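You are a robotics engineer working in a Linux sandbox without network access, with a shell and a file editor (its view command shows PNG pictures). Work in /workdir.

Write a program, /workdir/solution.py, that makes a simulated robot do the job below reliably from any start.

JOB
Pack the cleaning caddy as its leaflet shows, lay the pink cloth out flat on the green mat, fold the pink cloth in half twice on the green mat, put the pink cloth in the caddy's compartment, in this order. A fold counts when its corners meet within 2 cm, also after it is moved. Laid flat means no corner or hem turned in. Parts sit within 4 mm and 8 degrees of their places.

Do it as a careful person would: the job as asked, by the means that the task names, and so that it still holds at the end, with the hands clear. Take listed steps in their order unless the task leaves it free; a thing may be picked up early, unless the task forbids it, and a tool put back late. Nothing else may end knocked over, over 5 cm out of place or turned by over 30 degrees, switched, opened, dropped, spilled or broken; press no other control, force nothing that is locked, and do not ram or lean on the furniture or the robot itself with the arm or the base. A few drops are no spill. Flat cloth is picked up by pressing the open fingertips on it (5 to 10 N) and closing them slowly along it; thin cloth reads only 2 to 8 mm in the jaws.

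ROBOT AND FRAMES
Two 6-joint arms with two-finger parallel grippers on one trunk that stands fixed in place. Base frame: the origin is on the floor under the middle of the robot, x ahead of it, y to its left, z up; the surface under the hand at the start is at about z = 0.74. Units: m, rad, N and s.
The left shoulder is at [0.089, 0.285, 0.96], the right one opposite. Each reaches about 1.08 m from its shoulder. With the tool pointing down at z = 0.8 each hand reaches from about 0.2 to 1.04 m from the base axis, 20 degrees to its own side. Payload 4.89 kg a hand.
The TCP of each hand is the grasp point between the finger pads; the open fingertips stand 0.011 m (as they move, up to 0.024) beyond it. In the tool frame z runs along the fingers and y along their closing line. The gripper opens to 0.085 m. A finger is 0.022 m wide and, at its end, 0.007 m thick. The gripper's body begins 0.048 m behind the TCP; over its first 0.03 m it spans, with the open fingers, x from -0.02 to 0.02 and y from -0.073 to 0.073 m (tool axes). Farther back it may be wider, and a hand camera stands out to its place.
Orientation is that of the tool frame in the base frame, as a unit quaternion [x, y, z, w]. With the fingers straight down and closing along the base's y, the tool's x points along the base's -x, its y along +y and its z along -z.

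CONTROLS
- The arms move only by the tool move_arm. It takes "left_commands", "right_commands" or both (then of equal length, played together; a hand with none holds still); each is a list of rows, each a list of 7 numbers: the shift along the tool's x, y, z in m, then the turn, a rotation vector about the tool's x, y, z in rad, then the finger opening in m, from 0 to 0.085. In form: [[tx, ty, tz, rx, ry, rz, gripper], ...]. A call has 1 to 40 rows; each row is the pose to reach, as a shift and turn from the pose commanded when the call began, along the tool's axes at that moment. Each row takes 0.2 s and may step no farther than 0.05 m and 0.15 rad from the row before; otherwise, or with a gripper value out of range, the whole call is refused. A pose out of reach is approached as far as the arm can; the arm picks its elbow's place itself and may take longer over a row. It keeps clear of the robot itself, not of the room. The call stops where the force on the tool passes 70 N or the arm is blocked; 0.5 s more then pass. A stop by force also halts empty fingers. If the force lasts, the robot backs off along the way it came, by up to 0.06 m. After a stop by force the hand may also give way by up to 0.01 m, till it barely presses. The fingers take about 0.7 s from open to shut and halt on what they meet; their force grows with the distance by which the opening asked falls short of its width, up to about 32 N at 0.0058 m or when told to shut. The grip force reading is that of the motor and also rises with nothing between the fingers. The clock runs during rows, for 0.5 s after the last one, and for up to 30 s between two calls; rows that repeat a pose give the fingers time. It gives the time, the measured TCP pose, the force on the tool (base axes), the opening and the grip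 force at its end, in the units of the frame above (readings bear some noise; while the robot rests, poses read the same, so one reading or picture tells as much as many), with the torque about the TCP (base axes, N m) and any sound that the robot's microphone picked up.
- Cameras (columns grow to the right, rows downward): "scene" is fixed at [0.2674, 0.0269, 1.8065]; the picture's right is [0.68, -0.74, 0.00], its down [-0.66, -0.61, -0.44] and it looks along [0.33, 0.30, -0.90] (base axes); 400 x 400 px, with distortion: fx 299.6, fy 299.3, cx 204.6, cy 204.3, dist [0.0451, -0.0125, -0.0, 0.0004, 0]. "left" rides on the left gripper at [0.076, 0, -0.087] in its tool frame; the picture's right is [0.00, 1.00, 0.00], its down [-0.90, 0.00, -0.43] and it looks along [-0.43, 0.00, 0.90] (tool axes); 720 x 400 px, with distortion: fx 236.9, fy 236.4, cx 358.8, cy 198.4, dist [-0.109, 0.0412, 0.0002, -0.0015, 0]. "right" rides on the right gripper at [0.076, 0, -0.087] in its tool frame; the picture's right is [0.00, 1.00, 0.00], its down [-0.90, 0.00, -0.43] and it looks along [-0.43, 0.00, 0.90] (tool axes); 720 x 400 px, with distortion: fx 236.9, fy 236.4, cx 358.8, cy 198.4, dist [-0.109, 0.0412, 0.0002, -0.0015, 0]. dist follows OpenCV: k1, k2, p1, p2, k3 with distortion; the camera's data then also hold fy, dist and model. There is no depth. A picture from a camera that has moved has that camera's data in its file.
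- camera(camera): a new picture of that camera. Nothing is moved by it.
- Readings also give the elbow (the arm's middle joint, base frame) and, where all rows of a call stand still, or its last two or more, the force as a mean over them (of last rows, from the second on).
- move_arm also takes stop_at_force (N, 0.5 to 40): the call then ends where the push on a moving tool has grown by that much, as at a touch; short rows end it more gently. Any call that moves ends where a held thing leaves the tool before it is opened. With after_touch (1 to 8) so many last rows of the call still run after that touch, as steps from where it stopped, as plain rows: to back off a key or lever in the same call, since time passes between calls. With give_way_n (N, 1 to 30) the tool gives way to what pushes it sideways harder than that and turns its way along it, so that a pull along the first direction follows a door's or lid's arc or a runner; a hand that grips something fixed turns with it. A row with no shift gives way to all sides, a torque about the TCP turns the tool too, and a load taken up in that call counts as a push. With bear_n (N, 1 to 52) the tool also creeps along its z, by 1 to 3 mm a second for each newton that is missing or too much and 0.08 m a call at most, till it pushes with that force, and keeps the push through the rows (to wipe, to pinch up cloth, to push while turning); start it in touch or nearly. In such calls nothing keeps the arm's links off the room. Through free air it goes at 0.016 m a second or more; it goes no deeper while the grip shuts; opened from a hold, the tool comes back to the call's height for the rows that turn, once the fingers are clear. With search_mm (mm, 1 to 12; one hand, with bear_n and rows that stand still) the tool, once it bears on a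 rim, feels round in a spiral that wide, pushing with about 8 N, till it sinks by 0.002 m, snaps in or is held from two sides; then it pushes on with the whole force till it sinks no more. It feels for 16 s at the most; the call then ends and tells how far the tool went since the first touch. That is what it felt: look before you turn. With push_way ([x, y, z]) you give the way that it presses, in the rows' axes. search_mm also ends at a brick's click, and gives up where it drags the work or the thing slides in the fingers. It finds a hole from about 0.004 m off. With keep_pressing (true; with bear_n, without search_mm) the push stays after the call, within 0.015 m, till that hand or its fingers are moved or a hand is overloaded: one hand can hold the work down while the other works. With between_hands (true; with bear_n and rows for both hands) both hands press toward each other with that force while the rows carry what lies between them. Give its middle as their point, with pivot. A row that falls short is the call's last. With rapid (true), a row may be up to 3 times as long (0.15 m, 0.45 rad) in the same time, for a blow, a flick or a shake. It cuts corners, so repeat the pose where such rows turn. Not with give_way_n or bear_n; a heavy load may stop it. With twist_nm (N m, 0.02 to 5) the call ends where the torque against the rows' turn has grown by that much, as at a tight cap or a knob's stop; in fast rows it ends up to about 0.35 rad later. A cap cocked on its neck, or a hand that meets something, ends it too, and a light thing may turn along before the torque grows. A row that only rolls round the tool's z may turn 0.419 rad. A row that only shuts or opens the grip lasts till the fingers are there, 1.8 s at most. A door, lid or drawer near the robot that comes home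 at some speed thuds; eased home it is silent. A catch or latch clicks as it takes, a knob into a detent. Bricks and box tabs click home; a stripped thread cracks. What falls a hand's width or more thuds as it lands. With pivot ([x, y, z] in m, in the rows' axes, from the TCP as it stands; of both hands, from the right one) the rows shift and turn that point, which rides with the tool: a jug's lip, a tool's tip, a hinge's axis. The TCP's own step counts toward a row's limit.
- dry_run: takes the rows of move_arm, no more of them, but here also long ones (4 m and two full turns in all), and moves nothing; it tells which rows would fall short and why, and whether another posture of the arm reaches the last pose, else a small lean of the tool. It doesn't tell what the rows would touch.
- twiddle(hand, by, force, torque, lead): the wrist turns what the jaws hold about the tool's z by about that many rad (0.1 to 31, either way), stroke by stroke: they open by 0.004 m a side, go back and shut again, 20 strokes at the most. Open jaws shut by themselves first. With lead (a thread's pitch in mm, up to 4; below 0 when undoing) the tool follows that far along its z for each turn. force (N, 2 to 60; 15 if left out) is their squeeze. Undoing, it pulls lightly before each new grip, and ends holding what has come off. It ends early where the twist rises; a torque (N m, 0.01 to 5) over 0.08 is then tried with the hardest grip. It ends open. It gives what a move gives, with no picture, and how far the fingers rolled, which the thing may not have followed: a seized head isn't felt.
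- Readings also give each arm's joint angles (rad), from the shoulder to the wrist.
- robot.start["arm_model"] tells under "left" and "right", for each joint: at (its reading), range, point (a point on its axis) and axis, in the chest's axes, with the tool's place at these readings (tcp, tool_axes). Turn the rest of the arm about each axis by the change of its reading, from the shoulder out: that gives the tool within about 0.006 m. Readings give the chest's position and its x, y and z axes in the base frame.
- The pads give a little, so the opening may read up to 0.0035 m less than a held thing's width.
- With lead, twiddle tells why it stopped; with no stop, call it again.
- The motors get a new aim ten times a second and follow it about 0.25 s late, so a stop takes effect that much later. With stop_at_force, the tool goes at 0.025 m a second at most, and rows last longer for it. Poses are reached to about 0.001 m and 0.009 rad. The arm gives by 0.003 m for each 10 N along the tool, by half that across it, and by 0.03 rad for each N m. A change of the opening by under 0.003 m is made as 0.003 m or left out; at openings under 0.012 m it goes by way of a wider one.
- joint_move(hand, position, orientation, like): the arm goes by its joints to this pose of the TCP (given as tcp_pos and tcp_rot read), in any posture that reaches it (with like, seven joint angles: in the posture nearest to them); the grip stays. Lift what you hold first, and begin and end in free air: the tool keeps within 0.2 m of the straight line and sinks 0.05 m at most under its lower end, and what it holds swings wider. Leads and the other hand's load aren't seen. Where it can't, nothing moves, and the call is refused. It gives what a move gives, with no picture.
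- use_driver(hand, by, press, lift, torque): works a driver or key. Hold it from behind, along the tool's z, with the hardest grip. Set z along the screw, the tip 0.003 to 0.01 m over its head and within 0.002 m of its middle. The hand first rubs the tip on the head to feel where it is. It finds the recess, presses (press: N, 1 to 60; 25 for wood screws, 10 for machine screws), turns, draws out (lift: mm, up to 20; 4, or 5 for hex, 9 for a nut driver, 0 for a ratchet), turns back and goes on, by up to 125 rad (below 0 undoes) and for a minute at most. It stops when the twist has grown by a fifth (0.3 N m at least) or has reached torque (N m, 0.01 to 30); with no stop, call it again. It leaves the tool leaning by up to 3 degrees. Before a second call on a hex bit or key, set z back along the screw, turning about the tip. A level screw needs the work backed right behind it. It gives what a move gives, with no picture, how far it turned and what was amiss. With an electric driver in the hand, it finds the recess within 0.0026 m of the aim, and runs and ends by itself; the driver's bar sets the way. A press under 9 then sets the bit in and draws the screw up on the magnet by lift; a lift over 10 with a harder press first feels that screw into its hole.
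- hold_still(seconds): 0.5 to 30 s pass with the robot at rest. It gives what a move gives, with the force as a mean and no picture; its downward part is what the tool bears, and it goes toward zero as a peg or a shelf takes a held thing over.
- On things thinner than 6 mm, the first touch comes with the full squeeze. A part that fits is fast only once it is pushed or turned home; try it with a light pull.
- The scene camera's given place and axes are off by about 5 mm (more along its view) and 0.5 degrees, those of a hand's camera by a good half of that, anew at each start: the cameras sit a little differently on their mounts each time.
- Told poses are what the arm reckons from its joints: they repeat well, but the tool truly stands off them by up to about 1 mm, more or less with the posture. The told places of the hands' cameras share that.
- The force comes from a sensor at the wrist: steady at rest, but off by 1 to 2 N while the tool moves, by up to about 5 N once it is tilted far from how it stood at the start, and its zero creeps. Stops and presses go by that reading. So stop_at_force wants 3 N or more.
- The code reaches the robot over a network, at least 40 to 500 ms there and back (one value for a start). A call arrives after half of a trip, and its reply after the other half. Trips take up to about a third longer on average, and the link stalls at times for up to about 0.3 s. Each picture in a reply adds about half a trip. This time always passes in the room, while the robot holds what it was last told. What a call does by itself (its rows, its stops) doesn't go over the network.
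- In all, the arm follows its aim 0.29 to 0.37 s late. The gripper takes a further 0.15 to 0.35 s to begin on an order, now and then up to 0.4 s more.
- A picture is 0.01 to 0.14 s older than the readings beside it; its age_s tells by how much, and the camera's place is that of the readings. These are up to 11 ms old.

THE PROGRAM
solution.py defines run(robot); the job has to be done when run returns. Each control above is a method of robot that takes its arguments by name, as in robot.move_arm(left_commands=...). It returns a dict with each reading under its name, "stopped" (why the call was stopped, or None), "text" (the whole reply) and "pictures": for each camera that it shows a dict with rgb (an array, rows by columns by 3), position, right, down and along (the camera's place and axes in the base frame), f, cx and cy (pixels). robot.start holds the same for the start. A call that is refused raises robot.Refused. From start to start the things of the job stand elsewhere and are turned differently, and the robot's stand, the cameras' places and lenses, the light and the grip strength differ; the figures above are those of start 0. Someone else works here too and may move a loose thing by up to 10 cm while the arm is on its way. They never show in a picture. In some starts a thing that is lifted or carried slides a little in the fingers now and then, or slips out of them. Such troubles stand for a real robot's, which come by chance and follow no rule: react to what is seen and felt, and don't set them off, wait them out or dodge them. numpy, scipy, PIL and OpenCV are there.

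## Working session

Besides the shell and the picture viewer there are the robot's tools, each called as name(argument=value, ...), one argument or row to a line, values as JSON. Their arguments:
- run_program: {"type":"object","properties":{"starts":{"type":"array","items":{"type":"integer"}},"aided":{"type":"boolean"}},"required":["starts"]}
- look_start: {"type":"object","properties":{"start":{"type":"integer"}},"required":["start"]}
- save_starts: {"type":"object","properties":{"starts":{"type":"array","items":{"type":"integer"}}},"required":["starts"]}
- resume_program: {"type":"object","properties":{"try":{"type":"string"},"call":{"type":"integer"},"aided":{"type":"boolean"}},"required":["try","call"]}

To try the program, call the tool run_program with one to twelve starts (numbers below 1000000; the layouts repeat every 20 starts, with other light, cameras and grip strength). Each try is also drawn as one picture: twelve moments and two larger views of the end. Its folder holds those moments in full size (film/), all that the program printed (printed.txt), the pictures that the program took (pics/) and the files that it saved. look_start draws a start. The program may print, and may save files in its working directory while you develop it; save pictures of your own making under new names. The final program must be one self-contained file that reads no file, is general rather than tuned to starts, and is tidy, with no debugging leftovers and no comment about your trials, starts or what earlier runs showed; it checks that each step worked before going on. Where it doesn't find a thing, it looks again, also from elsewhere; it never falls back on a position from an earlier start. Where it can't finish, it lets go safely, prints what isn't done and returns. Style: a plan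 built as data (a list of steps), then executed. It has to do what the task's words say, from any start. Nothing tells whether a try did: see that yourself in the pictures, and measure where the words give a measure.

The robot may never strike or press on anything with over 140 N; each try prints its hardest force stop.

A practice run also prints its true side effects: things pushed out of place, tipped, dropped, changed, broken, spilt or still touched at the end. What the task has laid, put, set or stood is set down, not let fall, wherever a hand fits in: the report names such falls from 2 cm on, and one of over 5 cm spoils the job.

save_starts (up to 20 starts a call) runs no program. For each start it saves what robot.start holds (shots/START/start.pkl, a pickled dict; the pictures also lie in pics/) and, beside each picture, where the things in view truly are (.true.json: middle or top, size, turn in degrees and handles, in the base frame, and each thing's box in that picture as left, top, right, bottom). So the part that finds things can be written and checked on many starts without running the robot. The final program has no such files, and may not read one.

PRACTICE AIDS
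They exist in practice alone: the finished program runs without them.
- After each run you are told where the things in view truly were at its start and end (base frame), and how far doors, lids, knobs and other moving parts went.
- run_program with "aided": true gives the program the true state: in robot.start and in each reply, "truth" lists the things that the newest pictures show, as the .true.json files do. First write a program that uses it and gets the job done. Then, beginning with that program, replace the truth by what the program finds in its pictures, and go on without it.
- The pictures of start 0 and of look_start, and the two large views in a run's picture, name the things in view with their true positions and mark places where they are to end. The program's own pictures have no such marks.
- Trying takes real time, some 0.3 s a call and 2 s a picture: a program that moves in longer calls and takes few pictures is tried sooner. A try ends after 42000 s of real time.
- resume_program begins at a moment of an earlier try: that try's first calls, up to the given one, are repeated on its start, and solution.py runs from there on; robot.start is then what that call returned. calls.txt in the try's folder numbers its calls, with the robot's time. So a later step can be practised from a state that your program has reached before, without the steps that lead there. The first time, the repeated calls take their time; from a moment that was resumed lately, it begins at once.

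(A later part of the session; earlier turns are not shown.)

```bash
cd /workdir; cat dev/i_cloth.py
```

```text
# ---------------------------------------------------------------- handling the cloth

Spot = namedtuple('Spot', 'xy out flip opening')
Spot.yaw = property(lambda spot: wrap(angle_of(spot.out) + spot.flip))
Release = namedtuple('Release', 'xy belief')


class Zone:
    """The free part of the mat, in which the cloth is worked."""

    def __init__(self, front, back, right, left):
        self.front, self.back, self.right, self.left = front, back, right, left
        self.middle = np.array([front + 0.18, (right + left) / 2])


def tip_pose(rig, hand, tip, turn, opening=0.0):
    """The way point that has the fingertips at `tip`, with the tool leaned outward as far as the reach needs."""
    out = unit(at(tip[:2] - rig.arms[hand].points[0, :2], 0))
    turns = Rot.from_rotvec(np.arange(0, 0.9, 0.06)[:, None] * np.cross(out, UP)) * turn
    positions = tip - turns.apply(UP) * tip_reach(opening)
    best = int(np.argmax(rig.arms[hand].solve(positions + 0.008 * out, turns)[1]))
    return positions[best], turns[best], opening


def tip_of(rig, hand):
    return rig.position(hand) + rig.turn(hand).apply(UP) * tip_reach(rig.width(hand))


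def leeway(bench, ways, out_of_reach=-1.0):
    """The least gap, to the room or between the arms, along these ways; negative if they leave the reach."""
    rig = bench.rig
    count = len(next(iter(ways.values())))
    poses = rig.trace({hand: ways.get(hand, [(rig.position(hand), None, None)] * count) for hand in HANDS}, step=0.04, spin=0.2)
    balls, gaps = [], []
    for hand, way in poses.items():
        centres, radii, reached = body_balls(rig, hand, np.array([p for p, _, _ in way[1:]]),
                                             Rot.concatenate([r for _, r, _ in way[1:]]), 0.04)
        balls.append((centres, radii))
        gaps.append(min(bench.room.clearance(centres, radii).min() + 0.008, np.inf if reached.all() else out_of_reach))
    (left, left_radii), (right, right_radii) = balls
    return min(*gaps, (np.linalg.norm(left[:, :, None] - right[:, None], axis=-1) - left_radii[:, None] - right_radii).min())


def wrist_allows(hand, *yaws):
    return all(-2.9 < SIDE[hand] * yaw < 2.45 for yaw in yaws)


def aside(bench, hand):
    """Where a hand waits, out of the other's way and view."""
    zone = bench.zone
    return at((min(zone.front - 0.04, 0.42), zone.left + 0.22 if hand == 'left' else zone.right - 0.1), 1.06), down(), OPEN


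def raised(rig, hand, z=0.9):
    """The way point over the hand: away from the other hand if that is near, and drawn in as far as the reach needs."""
    apart = at(rig.position(hand) - rig.position(OTHER[hand]), 0)
    above = at(rig.position(hand), max(rig.position(hand)[2], z)) + unit(apart) * max(0.11 - np.linalg.norm(apart) / 2, 0)
    places = above + np.arange(0, 0.1, 0.02)[:, None] * unit(at(rig.arms[hand].points[0] - above, 0))
    return places[np.argmax(rig.arms[hand].solve(places, rig.turn(hand))[1])], None, None


def part_hands(bench, ways):
    """Raises both hands and leads them along these ways: at once, one after the other, or by way of their waiting places."""
    rig = bench.rig
    up = {hand: raised(rig, hand, 0.87) for hand in HANDS}
    detours = [dict(left=[], right=[])] + [{first: ways[first][:1], OTHER[first]: [up[OTHER[first]]]} for first in HANDS]
    detours += [{first: [aside(bench, first)] * 2, second: [up[second], aside(bench, second)]} for first, second in OTHER.items()]
    options = []
    for detour in detours:
        option = {hand: [up[hand]] + detour[hand] + ways[hand] for hand in HANDS}
        options.append((leeway(bench, option, 0.0) - 0.001 * len(options), option))
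        if options[-1][0] > 0.002:
            break
    log('   part', [round(float(o[0]), 3) for o in options])
    stopped = rig.follow(max(options, key=lambda option: option[0])[1])
    if stopped:
        raise Trouble(stopped)


def see_cloth(bench, above=None, height=0.3, z=MAT_Z + 0.003, yaw=0.0):
    """The cloth's whole outline: from straight `above` a point if one is given, else from over the zone."""
    rig, zone = bench.rig, bench.zone
    eyes = [] if above is None else [(above, height, down(yaw, -0.15))]
    eyes += [(zone.middle + shift, 0.46, down()) for shift in ((-0.07, 0), (0.05, 0), (-0.15, 0), (-0.07, 0.22), (-0.07, -0.15))]
    for xy, rise, turn in eyes:
        tcp = at(xy, MAT_Z + rise) - turn.apply(CAMERA)
        part_hands(bench, {'left': [tip_pose(rig, 'left', tcp + turn.apply(UP) * tip_reach(OPEN), turn, OPEN)], 'right': [aside(bench, 'right')]})
        bench.view = bench.look()
        outline = spot_cloth(bench.view, z)
        record(bench, outline)
        if outline and outline.whole:
            return outline
    raise Trouble('the cloth is not to be seen whole')


def find_zone(bench):
    """Measures the free stretch of mat beside the caddy."""
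    front, left = bench.corner[0], bench.caddy.place(Caddy.HALF * [[-1, -1], [1, -1]])[:, 1].min()
    back = min(bench.room.boards_x, front + 0.41)
    bench.zone = Zone(front, back, left - 0.46, left)
    see_cloth(bench)
    bench.zone = Zone(front, back, np.clip(free_width(bench.view, front, left), left - 0.5, left - 0.36), left)
    log('zone', vars(bench.zone))


def pinch_ways(bench, spots):
    """Way points down to just over the cloth; a hand that has no spot goes aside."""
    ways = {hand: [aside(bench, hand)] * 3 for hand in HANDS}
    for hand, spot in spots.items():
        ways[hand] = [(at(spot.xy - [back, 0], MAT_Z + rise + tip_reach(spot.opening)), down(spot.yaw), spot.opening)
                      for back, rise in ((0.03, 0.1), (0, 0.04), (0, 0.007))]
    return ways


def holding(rig, hands=HANDS, least=0.0012):
    return [hand for hand in hands if rig.grip[hand] == 0 and least < rig.width(hand) < 0.016]


def let_go(rig, hands, opening=0.04):
    rig.fingers(hands, [opening])
    rig.follow({hand: [(rig.position(hand) - 0.07 * rig.turn(hand).apply(UP), None, None)] for hand in hands})


def pinch(bench, spots, least=0.00215):
    """Pinches the cloth up at these spots; a hand that gets no firm hold tries again a little farther in."""
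    rig, empty = bench.rig, dict(spots)
    bench.spots = spots
    stopped = rig.follow(pinch_ways(bench, spots))
    for attempt in range(4):
        if stopped:
            break
        rig.send({hand: [[0, 0, 0, 0, 0, 0, opening] for opening in [spot.opening] * 2 + list(np.linspace(spot.opening, 0.012, 4)) + [0, 0]]
                  for hand, spot in empty.items()}, bear_n=7)
        note_pinch(bench, empty, attempt)
        empty = {hand: spot._replace(xy=spot.xy - 0.004 * spot.out, opening=spot.opening + 0.005)
                 for hand, spot in empty.items() if not holding(rig, [hand], least)}
        if not empty:
            return
        rig.fingers(list(empty), [0.015])
        rig.follow({hand: [(rig.position(hand) + 0.025 * UP, None, None)] for hand in empty})
        stopped = rig.follow({hand: pinch_ways(bench, empty)[hand][1:] for hand in empty}, rest=2)
    let_go(rig, list(spots))
    raise Trouble('the fingers have missed the cloth')


def carry(rig, ways, **options):
    """Moves the hands that hold the cloth, and checks that they still hold it."""
    stopped = rig.follow(ways, **options)
    if len(holding(rig, ways)) < len(ways):
        raise Trouble('the cloth has slipped from the fingers')
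    if stopped and 'stop_at_force' not in options:
        raise Trouble(stopped)


def laying_way(rig, hand, end, way, yaw, stations):
    """Way points along `way` to `end`; each station tells how far back and how high the fingertips are, and how the tool leans."""
    axis = np.cross(UP, at(way, 0))
    return [tip_pose(rig, hand, at(end - back * way, MAT_Z + rise), Rot.from_rotvec(lean * axis) * down(yaw))
            for back, rise, lean in stations]


def dragging(length, run):
    """Stations that sweep the lower end of a cloth, hanging `length` low, back along the mat and draw the rest out after it."""
    return (run, length + 0.025, 0), (run - 0.1, length - 0.035, 0), (0, 0.007, 0)


def trail(bench, hand):
    """Lets the cloth hang from the hand that holds it and trails it out across the zone. Returns where it was let go."""
    rig, zone, plans = bench.rig, bench.zone, []
    ends = np.array([[zone.front + 0.06, zone.left + 0.01], [zone.back - 0.04, zone.right + 0.07]])
    here, yaw_now = tip_of(rig, hand), yaw_of(rig.turn(hand))
    for start, end in (ends, ends[::-1]):
        yaw = wrap(angle_of(end - start) + bench.spots[hand].flip)
        way = [tip_pose(rig, hand, at(here + share * (at(zone.middle, 0) - here), max(here[2], MAT_Z + rise)),
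                        down(yaw_now + share * (yaw - yaw_now))) for share, rise in ((0, 0.05), (0.9, 0.37))]
        way += laying_way(rig, hand, end, unit(end - start), yaw, dragging(0.375, np.linalg.norm(end - start)))
        gap = leeway(bench, {hand: way, OTHER[hand]: [aside(bench, OTHER[hand])] * len(way)})
        plans.append((min(gap, 0.005) + wrist_allows(hand, yaw) - 0.001 * abs(yaw - yaw_now), way, end))
    _, way, end = max(plans, key=lambda plan: plan[0])
    log('   lanes', [round(p[0], 4) for p in plans])
    carry(rig, {hand: way[:3]}, step=0.04, rest=5)
    note_hang(bench, [hand])
    carry(rig, {hand: way[3:]}, step=0.03)
    show(bench, 'laid')
    let_go(rig, [hand])
    return {hand: end}


def lay_down(bench):
    """Frees the hands after a mishap; what one still holds of the cloth is trailed out. Returns where that was let go."""
    rig = bench.rig
    kept = holding(rig)[:1]
    free = [hand for hand in HANDS if hand not in kept]
    rig.fingers(free, [0.04])
    rig.follow({hand: [raised(rig, hand), aside(bench, hand)] for hand in free})
    try:
        return trail(bench, *kept) if kept else {}
    except Trouble:
        let_go(rig, kept)
        return {}


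# ---------------------------------------------------------------- laying the cloth flat

def spot_at(tip, flip):
    """Where and how to pinch the cloth at a tip of its outline."""
    return Spot(tip.xy - np.interp(np.degrees(tip.angle), [50, 75, 100, 140], [0.026, 0.023, 0.023, 0.02]) * tip.out, tip.out, flip, 0.04)


def plan_pick(bench, tip):
    """The spot at which one hand can best pinch the cloth by this tip, or None."""
    plans = []
    for hand, flip in itertools.product(HANDS, (0, np.pi)):
        spots = {hand: spot_at(tip, flip)}
        if wrist_allows(hand, spots[hand].yaw):
            gap = leeway(bench, pinch_ways(bench, spots))
            if gap > 0:
                plans.append((min(gap, 0.01) - 0.002 * abs(spots[hand].yaw), spots))
    return max(plans, key=lambda plan: plan[0])[1:] if plans else None


def pick_and_trail(bench, spots):
    pinch(bench, spots)
    return trail(bench, *spots)


def plan_spread(bench, outline, first, second, turn_over):
    """How both hands can lift the cloth by these two tips and turn it to face the robot, or None."""
    rig, zone, plans = bench.rig, bench.zone, []
    for tips in (dict(zip(HANDS, pair)) for pair in ((first, second), (second, first))):
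        places = {hand: spot_at(tips[hand], 0).xy for hand in HANDS}
        chord, middle = places['left'] - places['right'], (places['left'] + places['right']) / 2
        swing, span = wrap(np.pi / 2 - angle_of(chord)), max(np.linalg.norm(chord) - 0.03, 0.17)
        face = np.sign(cross2(chord, outline.middle - middle))
        if abs(swing) > 2.0 or (turn_over and face > 0):
            continue
        for flips in itertools.product((0, np.pi), repeat=2):
            spots = {hand: spot_at(tips[hand], flip) for hand, flip in zip(HANDS, flips)}
            yaws = {hand: spots[hand].yaw + swing + wrap(SIDE[hand] * (np.pi / 4 if face > 0 else TRIAL['flip']) - angle_of(tips[hand].out) - swing)
                    for hand in HANDS}
            if not all(wrist_allows(hand, spots[hand].yaw, yaws[hand]) for hand in HANDS):
                continue
            ways, lift = pinch_ways(bench, spots), {hand: [] for hand in HANDS}
            for hand, (share, rise) in itertools.product(HANDS, ((0, 0.05), (0.25, 0.15), (0.6, 0.26), (1, 0.33))):
                xy = (middle + share * (zone.middle - [0.03, 0] - middle)
                      + SIDE[hand] * heading(angle_of(chord) + share * swing) * (span + (0.02 if not share else 0)) / 2)
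                lift[hand].append(tip_pose(rig, hand, at(xy, MAT_Z + rise), down(spots[hand].yaw + share * (yaws[hand] - spots[hand].yaw))))
            gap = leeway(bench, {hand: ways[hand] + lift[hand] for hand in HANDS})
            if gap > 0:
                effort = abs(swing) - 2 * face + 0.5 * sum(abs(spots[hand].yaw) + abs(yaws[hand]) for hand in HANDS)
                plans.append((min(gap, 0.01) - 0.002 * effort, spots, lift, yaws, face))
    if plans: log('   FACE', max(plans, key=lambda plan: plan[0])[4])
    return max(plans, key=lambda plan: plan[0])[1:4] if plans else None


def spread(bench, spots, lift, yaws):
    """Holds the cloth up taut between both hands and draws it out on the mat. Returns where it was let go.

    It is drawn up over the bench's front edge, which turns out whatever is tucked under.
    """
    rig, zone = bench.rig, bench.zone
    pinch(bench, spots)
    carry(rig, lift, step=0.04)
    carry(rig, {hand: [(np.array([x, zone.middle[1] + SIDE[hand] * 0.185, z]), None, None)]
                for hand in HANDS for x, _, z in [rig.position(hand)]}, step=0.0025, stop_at_force=4)
    span = np.linalg.norm(tip_of(rig, 'left') - tip_of(rig, 'right'))
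    log('   span %.3f' % span)
    if span > 0.35:
        raise Trouble('the hands hold opposite corners')
    ends = {hand: np.array([zone.front + 0.32, zone.middle[1] + SIDE[hand] * (span / 2 - 0.004)]) for hand in HANDS}
    stations = (0.39, 0.28, 0), (0.39, 0.11, 0), (0.28, 0.06, 0), (-0.01, 0.028, 0), (0, 0.007, 0)
    lay = {hand: laying_way(rig, hand, ends[hand], heading(0), yaws[hand], stations) for hand in HANDS}
    log('   lay leeway %.4f' % leeway(bench, lay))
    carry(rig, {hand: lay[hand][:1] for hand in HANDS}, step=0.025, rest=5)
    note_hang(bench, spots)
    carry(rig, {hand: lay[hand][1:] for hand in HANDS}, step=0.03)
    show(bench, 'laid')
    let_go(rig, HANDS)
    return ends


def plan_shove(bench, outline):
    """How one hand can press on the middle of a cloth that lies off the middle of the zone, or None."""
    if np.linalg.norm(outline.middle - bench.zone.middle) > 0.06:
        return plan_pick(bench, Tip(outline.middle + [0.01, 0], heading(0), np.pi))
    return None


def shove(bench, spots):
    """Slides the cloth to the middle of the zone under the fingertips."""
    rig, (hand,) = bench.rig, spots
    ways = pinch_ways(bench, spots)
    rig.follow({each: way[:2] for each, way in ways.items()})
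    rig.go(hand, ways[hand][2][0] - 0.006 * UP, step=0.005, stop_at_force=3)
    rig.go(hand, at(bench.zone.middle - [0.03, 0], rig.position(hand)[2]), step=0.02, bear_n=5)
    let_go(rig, [hand])
    return {}


def short_lines(outline):
    """The lines of the weave, along the hems and midway between them, that fall short: their ends and what they lack."""
    frame, _ = outline.frame()
    lines = []
    for a, b, c, d in (frame, np.roll(frame, 1, 0)):
        ends = [np.array([outline.nearest(a + share * (d - a)), outline.nearest(b + share * (c - b))]) for share in (0.5, 0.11, 0.89)]
        lacks = [CLOTH - np.linalg.norm(first - second) for first, second in ends]
        lines += [line for line, least in zip(zip(ends, lacks), [0.004] + [max(lacks[0], 0) + 0.004] * 2) if line[1] > least]
    return lines


def cut_corners(outline):
    """The corners that are turned in: where the outline ends there, the direction out and the depth that is missing."""
    frame, _ = outline.frame()
    outs = [unit(corner - outline.middle) for corner in frame]
    depths = [((corner - outline.line) @ out).min() for corner, out in zip(frame, outs)]
    log('   corner depths', (1000 * np.array(depths)).round(1))
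    return [(corner - depth * out, out, depth) for corner, out, depth in zip(frame, outs, depths) if depth > TRIAL['cut']]


def stroke(bench, ends, lack):
    """Draws the rucks out of a line of the cloth, under the shut fingers of both hands."""
    rig, out, plans = bench.rig, unit(ends[0] - ends[1]), []
    for sides, yaw in itertools.product(((1, -1), (-1, 1)), (0.0, 0.8)):
        spots = {hand: Spot(ends.mean(0) + side * out * (CLOTH - lack - 0.075) / 2, heading(-SIDE[hand] * yaw), 0, 0.0)
                 for hand, side in zip(HANDS, sides)}
        ways = pinch_ways(bench, spots)
        drawn = {hand: [ways[hand][-1]] * 3 + [(ways[hand][-1][0] + at(side * out * (lack / 2 + 0.008), 0), None, None)] * 2
                 for hand, side in zip(HANDS, sides)}
        plans.append((min(leeway(bench, {hand: ways[hand] + drawn[hand] for hand in HANDS}), 0.005) - 0.001 * yaw, ways, drawn))
    gap, ways, drawn = max(plans, key=lambda plan: plan[0])
    log('   stroke lack %.3f gap %.3f' % (lack, gap), ends.round(3).tolist())
    if gap > -0.002:
        part_hands(bench, ways)
        rig.follow(drawn, step=0.008, bear_n=4)
        rig.follow({hand: [(rig.position(hand) + rise * UP, None, None) for rise in (0.002, 0.005, 0.02)] for hand in HANDS})
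        show(bench, 'stroked')


def pinned_way(pin, out, yaw, openings, slope):
    """Way points down to `pin` and, from the fourth on, through these openings, while the finger that is farther in stays there.

    The other finger stands out along `out`, lower by slope(opening) for each unit of the way.
    """
    poses = []
    for rise, opening in [(0.1, openings[0]), (0.04, openings[0])] + [(0.009, w) for w in (openings[0], *openings)]:
        turn = Rot.from_rotvec(slope(opening) * np.cross(UP, at(out, 0))) * down(yaw)
        poses.append((at(pin + out * opening / 2, MAT_Z + rise) - turn.apply(UP) * tip_reach(opening), turn, opening))
    return poses


def work_pinned(bench, ways, force, last):
    """Takes the hands down these pinned ways, bearing on the cloth, and ends with the `last` opening."""
    part_hands(bench, {hand: ways[hand][:3] if hand in ways else [aside(bench, hand)] * 3 for hand in HANDS})
    film(bench, 'over', ways)
    bench.rig.follow({hand: way[3:4] * 4 + [pose for pose in way[4:] for _ in range(2)] + [(*way[-1][:2], last)] * 2
                      for hand, way in ways.items()}, bear_n=force)
    show(bench, 'worked'); film(bench, 'worked', ways)


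def brush(bench, edge, out, depth):
    """Turns out what lies turned in on top at this edge: one finger pins the cloth while the other sweeps outward."""
    openings, plans = np.arange(0.012, min(1.7 * depth + 0.045, 0.08), 0.005), []
    for hand, side in itertools.product(HANDS, (1, -1)):
        yaw = wrap(angle_of(out) + side * np.pi / 2)
        way = pinned_way(edge - out * (depth + 0.028), out, yaw, openings, lambda opening: -0.02)
        if wrist_allows(hand, yaw):
            gap = leeway(bench, {hand: way, OTHER[hand]: [aside(bench, OTHER[hand])] * len(way)})
            plans.append((min(gap, 0.005) - 0.001 * abs(yaw), {hand: way}))
    gap, ways = max(plans, key=lambda plan: plan[0])
    log('   brush depth %.3f gap %.3f' % (depth, gap), edge.round(3), out.round(2))
    if gap > -0.005:
        work_pinned(bench, ways, 5, openings[-1])


def touch_up(bench, outline, touches):
    """Works on a cloth that is nearly flat without lifting it: strokes and brushes in turn. Tells whether there was work."""
    lines, corners = short_lines(outline), cut_corners(outline)
    if lines and touches.count(stroke) <= touches.count(brush) < 2:
        routine, jobs = stroke, lines
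    elif touches.count(brush) < 2 and touches[-1:] != [brush]:
        hems = [(end, unit(end - ends.mean(0)), lack) for ends, lack in lines for end in ends if lack > 0.008]
        routine, jobs = brush, corners or sorted(hems, key=lambda hem: -hem[2])[:4]
    else:
        return False
    log('   MOVE', routine.__name__, len(jobs))
    for job in jobs:
        routine(bench, *job)
    touches.append(routine)
    return bool(jobs)


def shortfalls(corners):
    """For each corner, by how much its distances to the other three fall short of the flat cloth's."""
    return sum(np.maximum(full - np.linalg.norm(corners - np.roll(corners, k, 0), axis=1), 0) for k, full in ((1, CLOTH), (2, DIAGONAL), (3, CLOTH)))


def flatness(outline):
    """By how much the outline misses that of the flat cloth, at its worst."""
    frame, stray = outline.frame()
    sides = np.linalg.norm(frame - np.roll(frame, 1, 0), axis=1)
    log('   flat? sides', sides.round(3), 'stray %.3f area %.3f' % (stray, outline.area / CLOTH ** 2), shortfalls(outline.corners()).round(3))
    return max(1.25 * stray, np.abs(sides - CLOTH).max(), CLOTH - outline.area / CLOTH)


def corner_beliefs(outline, tips, releases):
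    """How surely each tip is one of the cloth's own corners: by its shape, and by how the cloth last hung."""
    places, angles = np.array([tip.xy for tip in tips]), np.degrees([tip.angle for tip in tips])
    beliefs = np.interp(np.linalg.norm(places - outline.middle, axis=1), [0.08, 0.17], [0.4, 0.75])
    if outline.area > 0.78 * CLOTH ** 2:
        corners = outline.corners()
        lacks = shortfalls(corners)
        distances = np.linalg.norm(places[:, None] - corners, axis=-1)
        beliefs = np.interp(lacks - lacks.min(), [0, 0.08], [0.95, 0.45])[distances.argmin(1)] * np.where(distances.min(1) < 0.025, 1, 0.2)
    elif releases:
        offsets, single = places - releases[0].xy, len(releases) == 1
        drops = np.linalg.norm(offsets, axis=1) if single else np.abs(cross2(unit(releases[1].xy - releases[0].xy), offsets))
        beliefs += np.interp(drops.max() - drops, [0.025, 0.06], [1, 0]) * np.interp(drops, [0.17, 0.24], [0, 1]) * (0.95 - beliefs)
        for release in releases:
            near = np.linalg.norm(places - release.xy, axis=1) < 0.05
            beliefs[near] = np.interp(drops.max(), [0.3, 0.345], [0.2, 0.9]) if single else 0.3 + 0.45 * release.belief
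    return beliefs * np.interp(angles, [55, 80, 96, 106, 125, 150], [0.85, 1, 1, 0.5, 0.15, 0])


def spread_worth(outline, first, second, belief, other_belief):
    """The chance of a gain from lifting the cloth by a believed corner and a second point of the outline."""
    chord, share = second.xy - first.xy, outline.area / CLOTH ** 2
    span = np.linalg.norm(chord)
    longest = outline.line[np.argmax(np.linalg.norm(outline.line - first.xy, axis=1))] - first.xy
    diagonal = unit(longest) if np.linalg.norm(longest) > 0.34 else -first.out
    slant, other_slant = np.degrees(np.arccos(np.clip([unit(chord) @ diagonal, unit(chord) @ second.out], -1, 1)))
    neighbour = (other_belief * np.interp(span, [0.245, 0.278, 0.305, 0.32], [0, 1, 1, 0]) * np.interp(share, [0.45, 0.62], [0.4, 1])
                 * np.interp([slant, other_slant], [15, 33, 57, 75], [0, 1, 1, 0]).prod())
    flank = (np.interp(span, [0.18, 0.25, 0.325, 0.35], [0, 0.55, 0.55, 0]) * np.interp(slant, [5, 16, 35, 55, 70], [0, 0.8, 1, 1, 0])
             * np.interp(np.degrees(second.angle), [140, 175], [1, 0.9]) * np.interp(np.linalg.norm(longest), [0.3, 0.345], [0.4, 1])
             * np.interp(share, [0.6, 0.75], [1, 0.6]) * np.interp(np.linalg.norm(longest - chord), [0.05, 0.09], [0, 1]))
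    if 0.42 < share < 0.55 and slant > 40 and np.linalg.norm(longest) > 0.38:
        return 0.0
    backward = abs(angle_of(first.xy + chord / 2 - outline.middle)) > 1.95
    return belief * max(neighbour, flank) * (0.6 if backward and share > 0.78 else 1)


def next_move(bench, outline, releases, afresh, turn_over):
    """The most promising move that the arms can make: its routine, its plan and the belief in each hand's tip."""
    tips = outline.tips()
    beliefs = corner_beliefs(outline, tips, releases)
    anchor = releases[0].xy if len(releases) == 1 else outline.middle
    remoteness = np.array([np.linalg.norm(tip.xy - anchor) for tip in tips])
    choices = [(0.17 + 0.1 * beliefs[i] - 0.4 * (remoteness.max() - remoteness[i]) - 0.01 * tip.angle, (i,)) for i, tip in enumerate(tips)]
    if not afresh:
        choices += [(spread_worth(outline, tips[i], tips[j], beliefs[i], beliefs[j]), (i, j))
                    for i, j in itertools.permutations(range(len(tips)), 2)]
    for rank, (worth, taken) in enumerate(sorted(choices, reverse=True)):
        chosen = [tips[i] for i in taken]
        plan = plan_pick(bench, *chosen) if len(taken) == 1 else plan_spread(bench, outline, *chosen, turn_over)
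        if plan:
            note_choice(bench, tips, beliefs, taken, worth)
            held = {hand: beliefs[min(taken, key=lambda i: np.linalg.norm(tips[i].xy - spot.xy))] for hand, spot in plan[0].items()}
            return (pick_and_trail if len(taken) == 1 else spread), plan, held
        log('   no way for', taken, round(worth, 2))
        plan = plan_shove(bench, outline) if rank == (6 if outline.area > 0.78 * CLOTH ** 2 else 0) else None
        if plan:
            return shove, plan, {}
    raise Trouble('no part of the cloth is within reach')


def lay_flat(bench):
    """Lifts and lays the cloth till it lies flat: what hangs lowest is a corner, and two neighbouring corners open it."""
    releases, touches = [Release(xy, 0.5) for xy in bench.let_go_at.values()], []
    idle, best = (4, CLOTH ** 2) if bench.folds and not releases else (0, 0.0)
    bench.folds, bench.let_go_at = 0, {}
    for _ in range(ROUNDS):
        outline = bench.cloth = see_cloth(bench)
        nearly = outline.area > 0.8 * CLOTH ** 2 and outline.frame()[1] < 0.04
        if nearly:
            outline = bench.cloth = see_cloth(bench, outline.middle, 0.3)
        if flatness(outline) < 0.007 + 0.0015 * len(touches):
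            return
        if nearly and touch_up(bench, outline, touches):
            releases = []
            continue
        idle = 0 if outline.area > best + 0.004 else idle + 1
        best = max(best, outline.area)
        routine, plan, held = next_move(bench, outline, releases, idle >= (2 if best < 0.7 * CLOTH ** 2 else 6), nearly and brush in touches)
        log('   MOVE', routine.__name__)
        try:
            places = routine(bench, *plan)
        except Trouble as trouble:
            log('TROUBLE', trouble)
            places = lay_down(bench)
        releases, touches = [Release(xy, held.get(hand, 0.5)) for hand, xy in places.items()], []
        if len(places) < 2:
            best = 0.0
    raise Trouble('the cloth does not come to lie flat')
```

```bash
cd /workdir; cat dev/j_fold.py dev/k_plan.py dev/z_debug.py dev/r10.py dev/r9.py dev/h_outline.py
```

```text
# ---------------------------------------------------------------- folding and stowing

def framed(outline, toward):
    """The fitted corners, so ordered that the last two lie toward this direction, and how far the outline strays."""
    corners, stray = outline.frame()
    first = np.argmin((corners + np.roll(corners, -1, 0)) @ toward)
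    return np.roll(corners, -first, 0), stray


def see_folded(bench, near, floor=MAT_Z):
    """Looks at the cloth from close by and checks that it has the shape that its folds so far should give it."""
    outline = bench.cloth = see_cloth(bench, near, 0.28, floor + 0.004 * bench.folds, -np.pi / 2 if bench.folds == 1 else 0.0)
    corners, stray = framed(outline, heading(0))
    sides = np.linalg.norm(corners - np.roll(corners, -1, 0), axis=1)
    log('   folded? sides', sides.round(4), 'stray %.4f' % stray)
    if stray > 0.02 or np.abs(sides - CLOTH / np.array([2, bench.folds] * 2)).max() > 0.025:
        raise Rumpled('the fold is not neat')


def plan_drape(bench, end):
    """How both hands can pinch a middle line of the cloth, lift it and lay it down leftward, with the fold at `end`."""
    rig, plans, way = bench.rig, [], heading(np.pi / 2)
    stations = (0.2, 0.17, 0), (0.18, 0.132, 0), (0.12, 0.095, 0), (0.04, 0.017, 0.5), (0, 0.014, 0.5)
    corners, _ = framed(bench.cloth, heading(0))
    edges = (corners + np.roll(corners, -1, 0)) / 2
    for (left, right), flips in itertools.product((edges[[3, 1]], edges[[2, 0]]), itertools.product((0, np.pi), repeat=2)):
        across, middle, half = unit(left - right), (left + right) / 2, np.linalg.norm(left - right) / 2 - 0.018
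        spots = {hand: Spot(middle + half * SIDE[hand] * across, SIDE[hand] * across, flip, 0.04) for hand, flip in zip(HANDS, flips)}
        swing, ways = -angle_of(across), {}
        if not all(wrist_allows(hand, spot.yaw, spot.yaw + swing) for hand, spot in spots.items()):
            continue
        for hand, spot in spots.items():
            ways[hand] = [tip_pose(rig, hand, at(middle + share * (end - stations[0][0] * way - middle)
                                                 + half * SIDE[hand] * heading((share - 1) * swing), MAT_Z + 0.17),
                                   down(spot.yaw + share * swing)) for share in np.linspace(0, 1, 2 + int(abs(swing) / 0.28))[:-1]]
            ways[hand] += laying_way(rig, hand, end + [half * SIDE[hand], 0], way, spot.yaw + swing, stations)
        gap = leeway(bench, {hand: approach + ways[hand] for hand, approach in pinch_ways(bench, spots).items()})
        if gap > -0.01:
            plans.append((min(gap, 0.005) - 0.001 * (abs(swing) + sum(abs(spot.yaw) for spot in spots.values())), spots, ways))
    log('   drapes', [(round(float(plan[0]), 4), len(plan[2]['left'])) for plan in plans])
    if not plans:
        raise Rumpled('the middle of the cloth is out of reach')
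    return max(plans, key=lambda plan: plan[0])[1:]


def fold_once(bench):
    """Lifts the cloth by its middle line, so that its halves hang together, and lays them down with the fold on the left."""
    rig, zone = bench.rig, bench.zone
    end = np.array([zone.front + 0.16, np.clip(0.08, zone.right + 0.2, zone.left - 0.12)])
    spots, ways = plan_drape(bench, end)
    bench.folds = 1
    pinch(bench, spots)
    show(bench, 'pinched')
    carry(rig, {hand: ways[hand][:-4] for hand in HANDS}, step=0.03, rest=4)
    show(bench, 'hang')
    carry(rig, {hand: ways[hand][-4:] for hand in HANDS}, step=0.025, rest=1)
    show(bench, 'laid')
    let_go(rig, HANDS, 0.025)
    see_folded(bench, end - [0, 0.065])


def fold_again(bench):
    """Turns the far half of the strip over onto the near half, so that the closed corner comes to lie toward the caddy."""
    rig, scoops, arcs = bench.rig, {}, {}
    corners, _ = framed(bench.cloth, heading(0))
    way, across = unit(corners[:2].sum(0) - corners[2:].sum(0)), unit(corners[0] + corners[3] - corners[1:3].sum(0))
    for hand, lane in zip(HANDS, (corners[[3, 0]], corners[[2, 1]])):
        start, end = lane - 0.015 * SIDE[hand] * across + [TRIAL['pin'] * way, -(TRIAL['pin'] + TRIAL['short']) * way]
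        spot = bench.spots[hand] = Spot(start, SIDE[hand] * across, np.pi, TRIAL['gather'])
        run = np.linalg.norm(end - start)
        scoops[hand] = pinned_way(start, -way, spot.yaw, np.arange(TRIAL['gather'], 0.011, -0.004), lambda opening: 0.0038 / (opening + 0.012))
        arcs[hand] = laying_way(rig, hand, end, unit(end - start), spot.yaw,
                                ((run - 0.008, 0.02, -0.1), (0.78 * run, 0.055, 0), (0.5 * run, 0.08, 0.2), (0.2 * run, 0.055, 0.45), (0, 0.018, 0.65)))
    log('   drapes', leeway(bench, {hand: scoops[hand] + arcs[hand] for hand in HANDS}))
    if leeway(bench, {hand: scoops[hand] + arcs[hand] for hand in HANDS}, 0.0) < -0.015:
        raise Rumpled('the hands have no room at the end of the cloth')
    bench.folds = 2
    work_pinned(bench, scoops, 7, 0.0)
    carry(rig, {hand: arcs[hand][:2] for hand in HANDS}, step=0.015)
    show(bench, 'lifted'); film(bench, 'lifted')
    carry(rig, {hand: arcs[hand][2:] for hand in HANDS}, step=0.015, rest=1)
    show(bench, 'laid'); film(bench, 'laid')
    rig.fingers(HANDS, [0.035])
    show(bench, 'opened'); film(bench, 'opened')
    let_go(rig, HANDS, 0.035)
    see_folded(bench, bench.cloth.middle + way * CLOTH / 4)


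def stow(bench):
    """Pinches the folded cloth by its closed corner and draws it over the rim into the compartment, corner to corner."""
    rig = bench.rig
    bench.find_caddy()
    see_folded(bench, bench.cloth.middle)
    caddy, corners = bench.caddy, bench.cloth.corners()
    corner = corners[np.argmax(corners @ heading(np.pi / 4))]
    out = unit(corner - bench.cloth.middle)
    spot = Spot(corner - TRIAL['depth'] * out, out, 0, TRIAL['opening'])
    middle, way = caddy.place(Caddy.COMPARTMENT), heading(caddy.yaw + np.pi / 4)
    gate = caddy.place(Caddy.COMPARTMENT + [-0.065, -0.075])
    stations = ((spot.xy + 0.015 * unit(gate - spot.xy), 0.055, spot.yaw), (gate, 0.06, (angle_of(gate - spot.xy) + spot.yaw) / 2),
                (middle + 0.02 * way, 0.045, angle_of(way)), (middle + 0.085 * way, 0.018, angle_of(way)))
    pinch(bench, {'left': spot})
    show(bench, 'pinched'); film(bench, 'pinched', ['left'])
    for xy, rise, yaw in stations:
        carry(rig, {'left': [tip_pose(rig, 'left', at(xy, MAT_Z + rise), down(yaw))]}, step=0.015)
        show(bench, 'drawn'); film(bench, 'drawn', ['left'])
    let_go(rig, ['left'], 0.03)
    see_folded(bench, middle, Caddy.FLOOR_Z)
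    log('   in caddy', np.abs(caddy.own(bench.cloth.line) - Caddy.COMPARTMENT).max(0), bench.cloth.middle - middle)
    if np.abs(caddy.own(bench.cloth.line) - Caddy.COMPARTMENT).max() > Caddy.COMPARTMENT_HALF + 0.003:
        raise Rumpled('the cloth is not inside the compartment')


# ---------------------------------------------------------------- the job

# `again` names the step to go back to after a failure; `tries` is how often the step may fail.
Step = namedtuple('Step', 'name routine arguments again tries')
LAY_FLAT = 'lay the cloth out flat'
PLAN = [
    Step('find the mat, the caddy and the items', survey, (), None, 3),
    *[Step('pack the ' + item.name, pack, (item,), None, 4) for item in ITEMS],
    Step('find room for the cloth', find_zone, (), None, 2),
    Step(LAY_FLAT, lay_flat, (), None, 2),
    Step('fold the cloth in half', fold_once, (), LAY_FLAT, 4),
    Step('fold the cloth in half again', fold_again, (), LAY_FLAT, 4),
    Step('put the cloth in the compartment', stow, (), LAY_FLAT, 4),
]


def free_hands(bench):
    """After a failure: sets down what the hands still hold and takes them clear."""
    rig = bench.rig
    if bench.zone:
        bench.let_go_at = lay_down(bench)
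    elif bench.room:
        if rig.grip['left'] < rig.width('left') - 0.002:
            rig.go('left', at(rig.position('left'), MAT_Z + 0.03), step=0.005, stop_at_force=5)
        rig.fingers(['left'], [min(rig.width('left') + 0.012, OPEN)])
        rig.follow({'left': [raised(rig, 'left', 0.95)]})


def execute(bench, plan):
    """Works through the plan. Returns the steps that are not done."""
    names, failures, index = [step.name for step in plan], dict.fromkeys(plan, 0), 0
    while index < len(plan):
        step = plan[index]
        log('==', step.name)
        try:
            step.routine(bench, *step.arguments)
            index += 1
        except (Trouble, bench.rig.robot.Refused) as trouble:
            print('Could not %s: %s.' % (step.name, trouble))
            log('TROUBLE', trouble)
            free_hands(bench)
            failures[step] += 1
            if failures[step] == step.tries or out_of_time(bench):
                break
            index = names.index(step.again or step.name)
    return plan[index:]


def run(robot):
    robot = dev_setup(robot)
    bench = Bench(Rig(robot))
    left = execute(bench, PLAN)
    if bench.zone:
        bench.rig.follow({hand: [raised(bench.rig, hand), aside(bench, hand)] for hand in HANDS})
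    print('Not done: %s.' % '; '.join(step.name for step in left) if left else 'Done.')

# ---------------------------------------------------------------- debugging aids
import time, pickle
MODEL = {'left': {'at': [-0.21502, -0.09809, 0.0, 1.86785, 1.77238, 1.56957, -0.21433], 'range': [[-2.96706, 2.96706], [-1.65806, 1.95477], [0.0, 0.0], [0.03491, 2.86234], [-1.15192, 4.76475], [-2.96706, 2.96706], [-3.05433, 3.05433]], 'point': [[0.06, 0.42, 0.0], [0.0894, 0.2852, 0.0], [0.0894, 0.2852, 0.0], [0.0208, 0.4043, 0.423], [0.3962, 0.4863, 0.3455], [0.4233, 0.3622, 0.3455], [0.5213, 0.3835, 0.2458]], 'axis': [[0.0, 0.0, -1.0], [-0.2133, 0.977, 0.0], [0.0, 0.0, 0.0], [-0.2133, 0.977, 0.0], [0.2133, -0.977, 0.0], [0.977, 0.2133, 0.0029], [-0.003, 0.0006, 1.0]], 'slides': [False, False, False, False, False, False, False], 'tcp': [0.5218, 0.3834, 0.1038], 'tool_axes': [[-1.0, -0.0007, -0.003], [-0.0007, 1.0, -0.0006], [0.003, -0.0006, -1.0]]}, 'right': {'at': [0.47578, 0.366, 0.0, 1.45491, 1.82143, 1.57097, 0.47543], 'range': [[-2.96706, 2.96706], [-1.65806, 1.95477], [0.0, 0.0], [0.03491, 2.86234], [-1.15192, 4.76475], [-2.96706, 2.96706], [-3.05433, 3.05433]], 'point': [[0.06, -0.42, 0.0], [-0.0032, -0.2973, 0.0], [-0.0032, -0.2973, 0.0], [0.192, -0.3441, 0.3968], [0.5296, -0.1702, 0.2998], [0.4715, -0.0573, 0.2998], [0.5604, -0.0115, 0.1998]], 'axis': [[0.0, 0.0, 1.0], [-0.458, 0.8889, 0.0], [0.0, 0.0, 0.0], [-0.458, 0.8889, 0.0], [0.458, -0.8889, 0.0], [-0.8889, -0.458, -0.0005], [0.0005, 0.0, -1.0]], 'slides': [False, False, False, False, False, False, False], 'tcp': [0.5605, -0.0115, 0.0578], 'tool_axes': [[-1.0, -0.0003, -0.0005], [-0.0003, 1.0, 0.0], [0.0005, 0.0, -1.0]]}}
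_LOG = open('log.txt', 'w', buffering=1)
def log(*a): print(*a, file=_LOG)
class Spy:
    def __init__(s, robot):
        s._r = robot; s.start = robot.start; s.Refused = robot.Refused; s.truth = {t['name']: t for t in robot.start.get('truth') or []}; s.n = 0; s.clock = 0
        s.resumed = 'arm_model' not in s.start
        if 'left_tcp_pos' not in s.start: s.start = s.hold_still(seconds=0.5)
        s.start = dict(s.start); s.start.setdefault('arm_model', MODEL)
    def __getattr__(s, name):
        f = getattr(s._r, name)
        def call(**kw):
            t = time.time(); r = f(**kw); s.n += 1
            for x in r.get('truth') or []: s.truth[x['name']] = x
            if 'clock' in r:
                if not r['stopped'] and any(w in r['text'] for w in ('short', 'near', 'reach')): log('   TEXT', ' / '.join(l for l in r['text'].split('\n') if any(w in l for w in ('short', 'near', 'reach')))[:300])
                s.clock = r['clock']
                hs = [h for h in HANDS if h + '_commands' in kw or kw.get('hand') == h] or HANDS
                log('#%d t=%.1f' % (s.n, r['clock']), *['%s%s F%s%s w%.4f' % (h[0], r[h + '_tcp_pos'], r[h + '_contact_force'], ' M%s' % r[h + '_moment'] if 'bear_n' in kw else '', r[h + '_grip_width']) for h in hs],
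                      *['%s=%s' % (k, v) for k, v in kw.items() if 'commands' not in k and k != 'push_way'], ('STOP ' + r['stopped'][:150]) if r['stopped'] else '', *[l for l in r['text'].split('\n') if 'sound' in l or 'heard' in l or 'felt' in l], '(%.0fs)' % (time.time() - t))
            elif name == 'camera':
                c = [x for x in r.get('truth') or [] if x['name'] == 'pink cloth']
                log('#%d pic %s' % (s.n, kw['camera']), *(['cloth', c[0]['own_corners'], 'open', c[0]['lies_open'], 'top', c[0]['top_z']] if c and SHOW_CLOTH[0] else []))
            return r
        return call
SHOW_CLOTH = [True]
SHOT = [0]; RECORDS = []; VARIANT = 0; ROUNDS = 11; TRIAL = dict(depth=0.02, opening=0.05, press=0, gather=0.04, tilt=0.0038, pin=0.031, short=0.0, flip=np.pi / 2, cut=0.006); RNG = np.random.default_rng()
def truth_corners(bench):
    c = bench.rig.robot.truth.get('pink cloth')
    return (np.array(c['own_corners']), c['lies_open']) if c else (np.zeros((4, 3)), 0)
def show(bench, text):
    c, o = truth_corners(bench); d = lambda i, j: int(round(1000 * float(np.linalg.norm(c[i] - c[j]))))
    log('   TRUE', text, c.round(3).tolist(), '01', d(0, 1), '23', d(2, 3), '03', d(0, 3), '12', d(1, 2), '02', d(0, 2), '13', d(1, 3), 'open', o)
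def draw(bench, marks=(), text=''):
    view = bench.view; mid = view.on_level(view.centre, MAT_Z)[0] if view.position[2] < 1.08 else bench.zone.middle
    g = Grid(mid, 0.26, 0.001)
    im = (np.clip(view.sample(view.colour, g.points(MAT_Z + 0.002)) * 1.25, 0, 1) * 255).astype(np.uint8)[:, :, ::-1].copy()
    px = lambda p: tuple(int(round(v)) for v in ((np.asarray(p)[:2] - g.low) / g.cell)[::-1])
    for i, p in enumerate(truth_corners(bench)[0]):
        cv2.circle(im, px(view.on_level(view.project(p), MAT_Z)[0]), 6, [(255, 0, 0), (0, 255, 255), (255, 255, 0), (0, 0, 0)][i], 2)
    for p in marks: cv2.drawMarker(im, px(p), (255, 255, 255), cv2.MARKER_TILTED_CROSS, 16, 2)
    im = im[::-1, ::-1].copy()
    cv2.putText(im, '%d o%.2f %s' % (bench.rig.robot.n, truth_corners(bench)[1], text), (4, 26), 0, 0.9, (0, 255, 255), 2)
    cv2.imwrite('snap_%02d.jpg' % SHOT[0], im)
def record(bench, outline):
    SHOT[0] += 1; draw(bench); v = bench.view; rig = bench.rig
    RECORDS.append(dict(n=rig.robot.n, pic=dict(rgb=v.rgb, position=v.position, right=v.axes[:, 0], down=v.axes[:, 1], along=v.axes[:, 2], f=v.focal[0], fy=v.focal[1], cx=v.centre[0], cy=v.centre[1], dist=v.dist),
                        tcp=rig.position('left'), quat=rig.turn('left').as_quat(), width=rig.width('left'), truth=rig.robot.truth.get('pink cloth'), zone=vars(bench.zone)))
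    pickle.dump(RECORDS, open('cloth.pkl', 'wb')); show(bench, 'seen %d' % SHOT[0])
def note_choice(bench, tips, beliefs, taken, score):
    draw(bench, [tips[i].xy for i in taken], 's%.2f' % score)
    RECORDS[-1].update(taken=taken, beliefs=beliefs, tips=[tuple(t) for t in tips]); c = truth_corners(bench)[0]
    log('   CHOICE', taken, round(score, 2), *['%s%d/%.2f/%dmm' % ('*' * (i in taken), np.degrees(t.angle), beliefs[i], 1000 * np.linalg.norm(c[:, :2] - t.xy, axis=1).min()) for i, t in enumerate(tips) if t.angle < 2.5 or i in taken])
def new_trial():
    TRIAL.update(depth=float(RNG.choice([0.022, 0.028])), opening=float(RNG.choice([0.028, 0.034, 0.04])), press=int(RNG.integers(2))); log('   TRIAL', TRIAL)
def note_pinch(bench, spots, attempt):
    c = truth_corners(bench)[0]
    for h, spot in spots.items():
        d = np.linalg.norm(c - tip_of(bench.rig, h), axis=1)
        log('   PINCH', h, 'try', attempt, 'open %.3f w %.4f' % (spot.opening, bench.rig.width(h)), 'corner', d.argmin(), '%dmm' % (1000 * d.min()))
def note_hang(bench, spots):
    c = truth_corners(bench)[0]
    log('   HANG', *['%s %s' % (h[0], (1000 * np.linalg.norm(c - tip_of(bench.rig, h), axis=1)).astype(int).tolist()) for h in spots], 'drop', (1000 * (tip_of(bench.rig, list(spots)[0])[2] - c[:, 2])).astype(int).tolist())
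def pic_of(v):
    return dict(rgb=v.rgb, position=v.position, right=v.axes[:, 0], down=v.axes[:, 1], along=v.axes[:, 2], f=v.focal[0], fy=v.focal[1], cx=v.centre[0], cy=v.centre[1], dist=v.dist)
def second_view(bench):
    rig = bench.rig; rig.go('left', rig.position('left') + [0, 0.17, -0.06]); v = bench.look()
    RECORDS[-1]['second'] = dict(pic=pic_of(v), tcp=rig.position('left'), quat=rig.turn('left').as_quat(), width=rig.width('left'))
DROP = [None]
def note_fallen(bench, item, shape):
    t = bench.rig.robot.truth.get(item.name)
    log('   FALLEN', item.name, None if shape is None else (shape.middle.round(4).tolist(), shape.axis.round(2).tolist()), 'true', {k: t[k] for k in t if k not in ('name', 'box')} if t else None)
def note_lifted(bench, item, held, grasp):
    if DROP[0] == item.name:
        DROP[0] = None; rig = bench.rig; log('   TEST DROP', item.name)
        rig.go('left', rig.position('left') + 0.03 * UP, Rot.from_rotvec(0.45 * at(heading(RNG.uniform(0, 6.28)), 0)) * rig.turn('left')); rig.fingers(['left'], [grasp.opening]); rig.go('left', rig.position('left') + 0.04 * UP, rest=4); rig.fingers(['left'], [0])
def setup19(robot):
    rig = Rig(robot); SHOW_CLOTH[0] = False
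    bench = Bench(rig); bench.corner = np.array([0.406, 0.577]); bench.room = Room(0.598, 0.775); bench.room.things['caddy'] = Caddy((0.66, 0.385), 0)
    for item in ITEMS: bench.room.things[item.name] = bench.seat_of(item)
    bench.zone = Zone(0.406, 0.775, -0.25, 0.17)
    return bench
def setup_at(robot, ox, oy, right=-0.208):
    rig = Rig(robot); SHOW_CLOTH[0] = False
    bench = Bench(rig); bench.corner = np.array([0.456 + ox, 0.627 + oy]); bench.room = Room(0.648 + oy, 0.84 + ox); bench.room.things['caddy'] = Caddy((0.71 + ox, 0.435 + oy), 0)
    for item in ITEMS: bench.room.things[item.name] = bench.seat_of(item); bench.packed.add(item.name)
    bench.zone = Zone(0.456 + ox, 0.84 + ox, right + oy, 0.27 + oy)
    return bench
FILM = []
def film(bench, text, hands=HANDS):
    for h in hands:
        im = np.asarray(bench.rig.robot.camera(camera=h)['pictures'][h]['rgb'])[100:400, 160:560, ::-1].copy()
        cv2.putText(im, '%s %s w%.1f' % (h[0], text, 1000 * bench.rig.width(h)), (3, 14), 0, 0.5, (0, 255, 255), 1); FILM.append(im)
    pickle.dump(FILM, open('film.pkl', 'wb'))
T0 = time.time(); LIMIT = 560
def out_of_time(bench): return bench.rig.robot.clock > LIMIT
def dev_setup(robot):
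    global VARIANT
    robot = Spy(robot); SHOW_CLOTH[0] = False
    VARIANT = int(RNG.integers(4)); DROP[0] = ITEMS[RNG.integers(6)].name if RNG.random() < 0.6 else None
    log('VARIANT', VARIANT, 'DROP', DROP[0]); return robot
def run(robot):
    robot = Spy(robot); bench = setup_at(robot, 0, 0); rig = bench.rig
    o = see_cloth(bench, np.array([0.676, 0.033]), 0.3); flatness(o); TRIAL['cut'] = -1
    c = cut_corners(o); TRIAL['cut'] = 0.006
    brush(bench, *max(c, key=lambda k: k[0] @ [1, 1]))
    o = see_cloth(bench, o.middle, 0.3); flatness(o); cut_corners(o)
    routine, plan, held = next_move(bench, o, [], False, True); log('MOVE', routine.__name__); routine(bench, *plan)
    global ROUNDS
    ROUNDS = 4
    try: lay_flat(bench)
    except Trouble as e: log('TROUBLE', e)
    print('clock', robot.clock)
def run(robot):
    robot = Spy(robot); bench = setup_at(robot, 0, 0); rig = bench.rig
    bench.cloth = see_cloth(bench); flatness(bench.cloth)
    for step in (fold_once, fold_again, stow):
        try: log('==', step.__name__); step(bench)
        except Trouble as e: log('TROUBLE', e); print('TROUBLE', step.__name__, e); break
    print('clock', robot.clock)


# ---------------------------------------------------------------- seeing the cloth

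CLOTH = 0.294
DIAGONAL = 0.41
CLOTH_PAINT = (332, 20, 0.25)
Tip = namedtuple('Tip', 'xy out angle')


def cloth_mask(view, points):
    red, green = view.colour[..., 0], view.colour[..., 1]
    near = cv2.dilate((view.paint(*CLOTH_PAINT) * view.clear > 0.5).astype(np.uint8), np.ones((5, 5)))
    return ndimage.binary_opening(view.sample((red - green) / (red + green) * near, points) > 0.12, iterations=2)


class Outline:
    """The cloth's outline at some height, as points 2 mm apart, counter-clockwise."""

    def __init__(self, view, grid, mask, z):
        line = ndimage.gaussian_filter1d(grid.outline(mask), 1.5, axis=0, mode='wrap')
        line = np.r_[line, line[:1]]
        run = np.r_[0, np.cumsum(np.linalg.norm(np.diff(line, axis=0), axis=1))]
        self.line = np.stack([np.interp(np.arange(0, run[-1], 0.002), run, column) for column in line.T], 1)
        moments = cv2.moments((1000 * self.line).astype(np.float32))
        self.area = moments['m00'] / 1e6
        self.middle = np.array([moments['m10'], moments['m01']]) / moments['m00'] / 1000
        beyond = self.line + 0.008 * np.array([unit(p - self.middle) for p in self.line])
        self.whole = view.sample(view.clear, np.c_[beyond, np.full(len(beyond), z)][None]).min() > 0.5

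    def tips(self):
        """The outline's convex bends, and points along its plain stretches: where each points, and what angle it encloses."""
        def step(count):
            return np.roll(self.line, -count, 0)

        def enclosed(ahead, behind):
            return np.arctan2(cross2(ahead, behind), (ahead * behind).sum(1)) % (2 * np.pi)

        bend = enclosed(step(10) - self.line, step(-10) - self.line)
        ahead, behind = step(19) - step(3), step(-19) - step(-3)
        angle = enclosed(ahead, behind)
        peaks = (bend == ndimage.minimum_filter1d(bend, 17, mode='wrap')) & (bend < np.radians(152)) & (angle < np.radians(155))
        plain = ~ndimage.maximum_filter1d(peaks, 29, mode='wrap') & (np.arange(len(peaks)) % 12 == 0) & (angle < np.radians(195))
        return [Tip(self.line[i], heading(angle_of(ahead[i]) + angle[i] / 2 + np.pi), angle[i]) for i in np.flatnonzero(peaks | plain)]

    def frame(self):
        """The corners of the four-sided figure that fits the outline, and how far the two stray from each other."""
        corners = cv2.boxPoints(cv2.minAreaRect((1000 * self.line).astype(np.float32))).astype(float) / 1000
        if cross2(corners[1] - corners[0], corners[2] - corners[1]) < 0:
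            corners = corners[::-1]
        for _ in range(2):
            borders = np.linspace(corners, np.roll(corners, -1, 0), 60)
            side = np.linalg.norm(self.line[:, None, None] - borders, axis=-1).min(1).argmin(1)
            if np.bincount(side, minlength=4).min() < 8:
                return corners, np.inf
            lines = [cv2.fitLine((1000 * self.line[side == k][3:-3]).astype(np.float32), cv2.DIST_HUBER, 0, 0.01, 0.01).reshape(2, 2)
                     for k in range(4)]
            corners = np.array([p + d * cross2(q - p, e) / (cross2(d, e) + 1e-9)
                                for (d, p), (e, q) in zip(lines[-1:] + lines, lines)], float) / 1000
        borders = np.linspace(corners, np.roll(corners, -1, 0), 100).reshape(-1, 2)
        gaps = np.linalg.norm(self.line[:, None] - borders, axis=-1)
        return corners, max(gaps.min(0).max(), gaps.min(1).max())

    def corners(self):
        """The outermost points toward the frame's corners."""
        frame, _ = self.frame()
        return self.line[np.argmax(self.line @ (frame - np.roll(frame, 2, 0)).T, axis=0)]

    def nearest(self, xy):
        return self.line[np.argmin(np.linalg.norm(self.line - xy, axis=1))]


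def spot_cloth(view, z=MAT_Z + 0.003):
    grid = Grid(view.on_level(view.centre, z)[0], 0.42, 0.001)
    mask = cloth_mask(view, grid.points(z))
    if mask.sum() * grid.cell ** 2 < 0.005:
        return None
    return Outline(view, grid, mask, z)


def free_width(view, front, left):
    """Where the free stretch of mat that begins at `left` ends on the right."""
    grid = Grid((front + 0.19, left - 0.38), np.array([0.17, 0.18]), 0.002)
    points = grid.points(MAT_Z)
    free = (view.sample(view.paint(146, 28, 0.13), points) > 0.5) | ndimage.binary_dilation(cloth_mask(view, points), iterations=8)
    taken = ndimage.binary_opening(~free & (view.sample(view.clear, points) > 0.9), iterations=2).any(0)
    return np.max(grid.xy[0, taken, 1], initial=grid.low[1])
```

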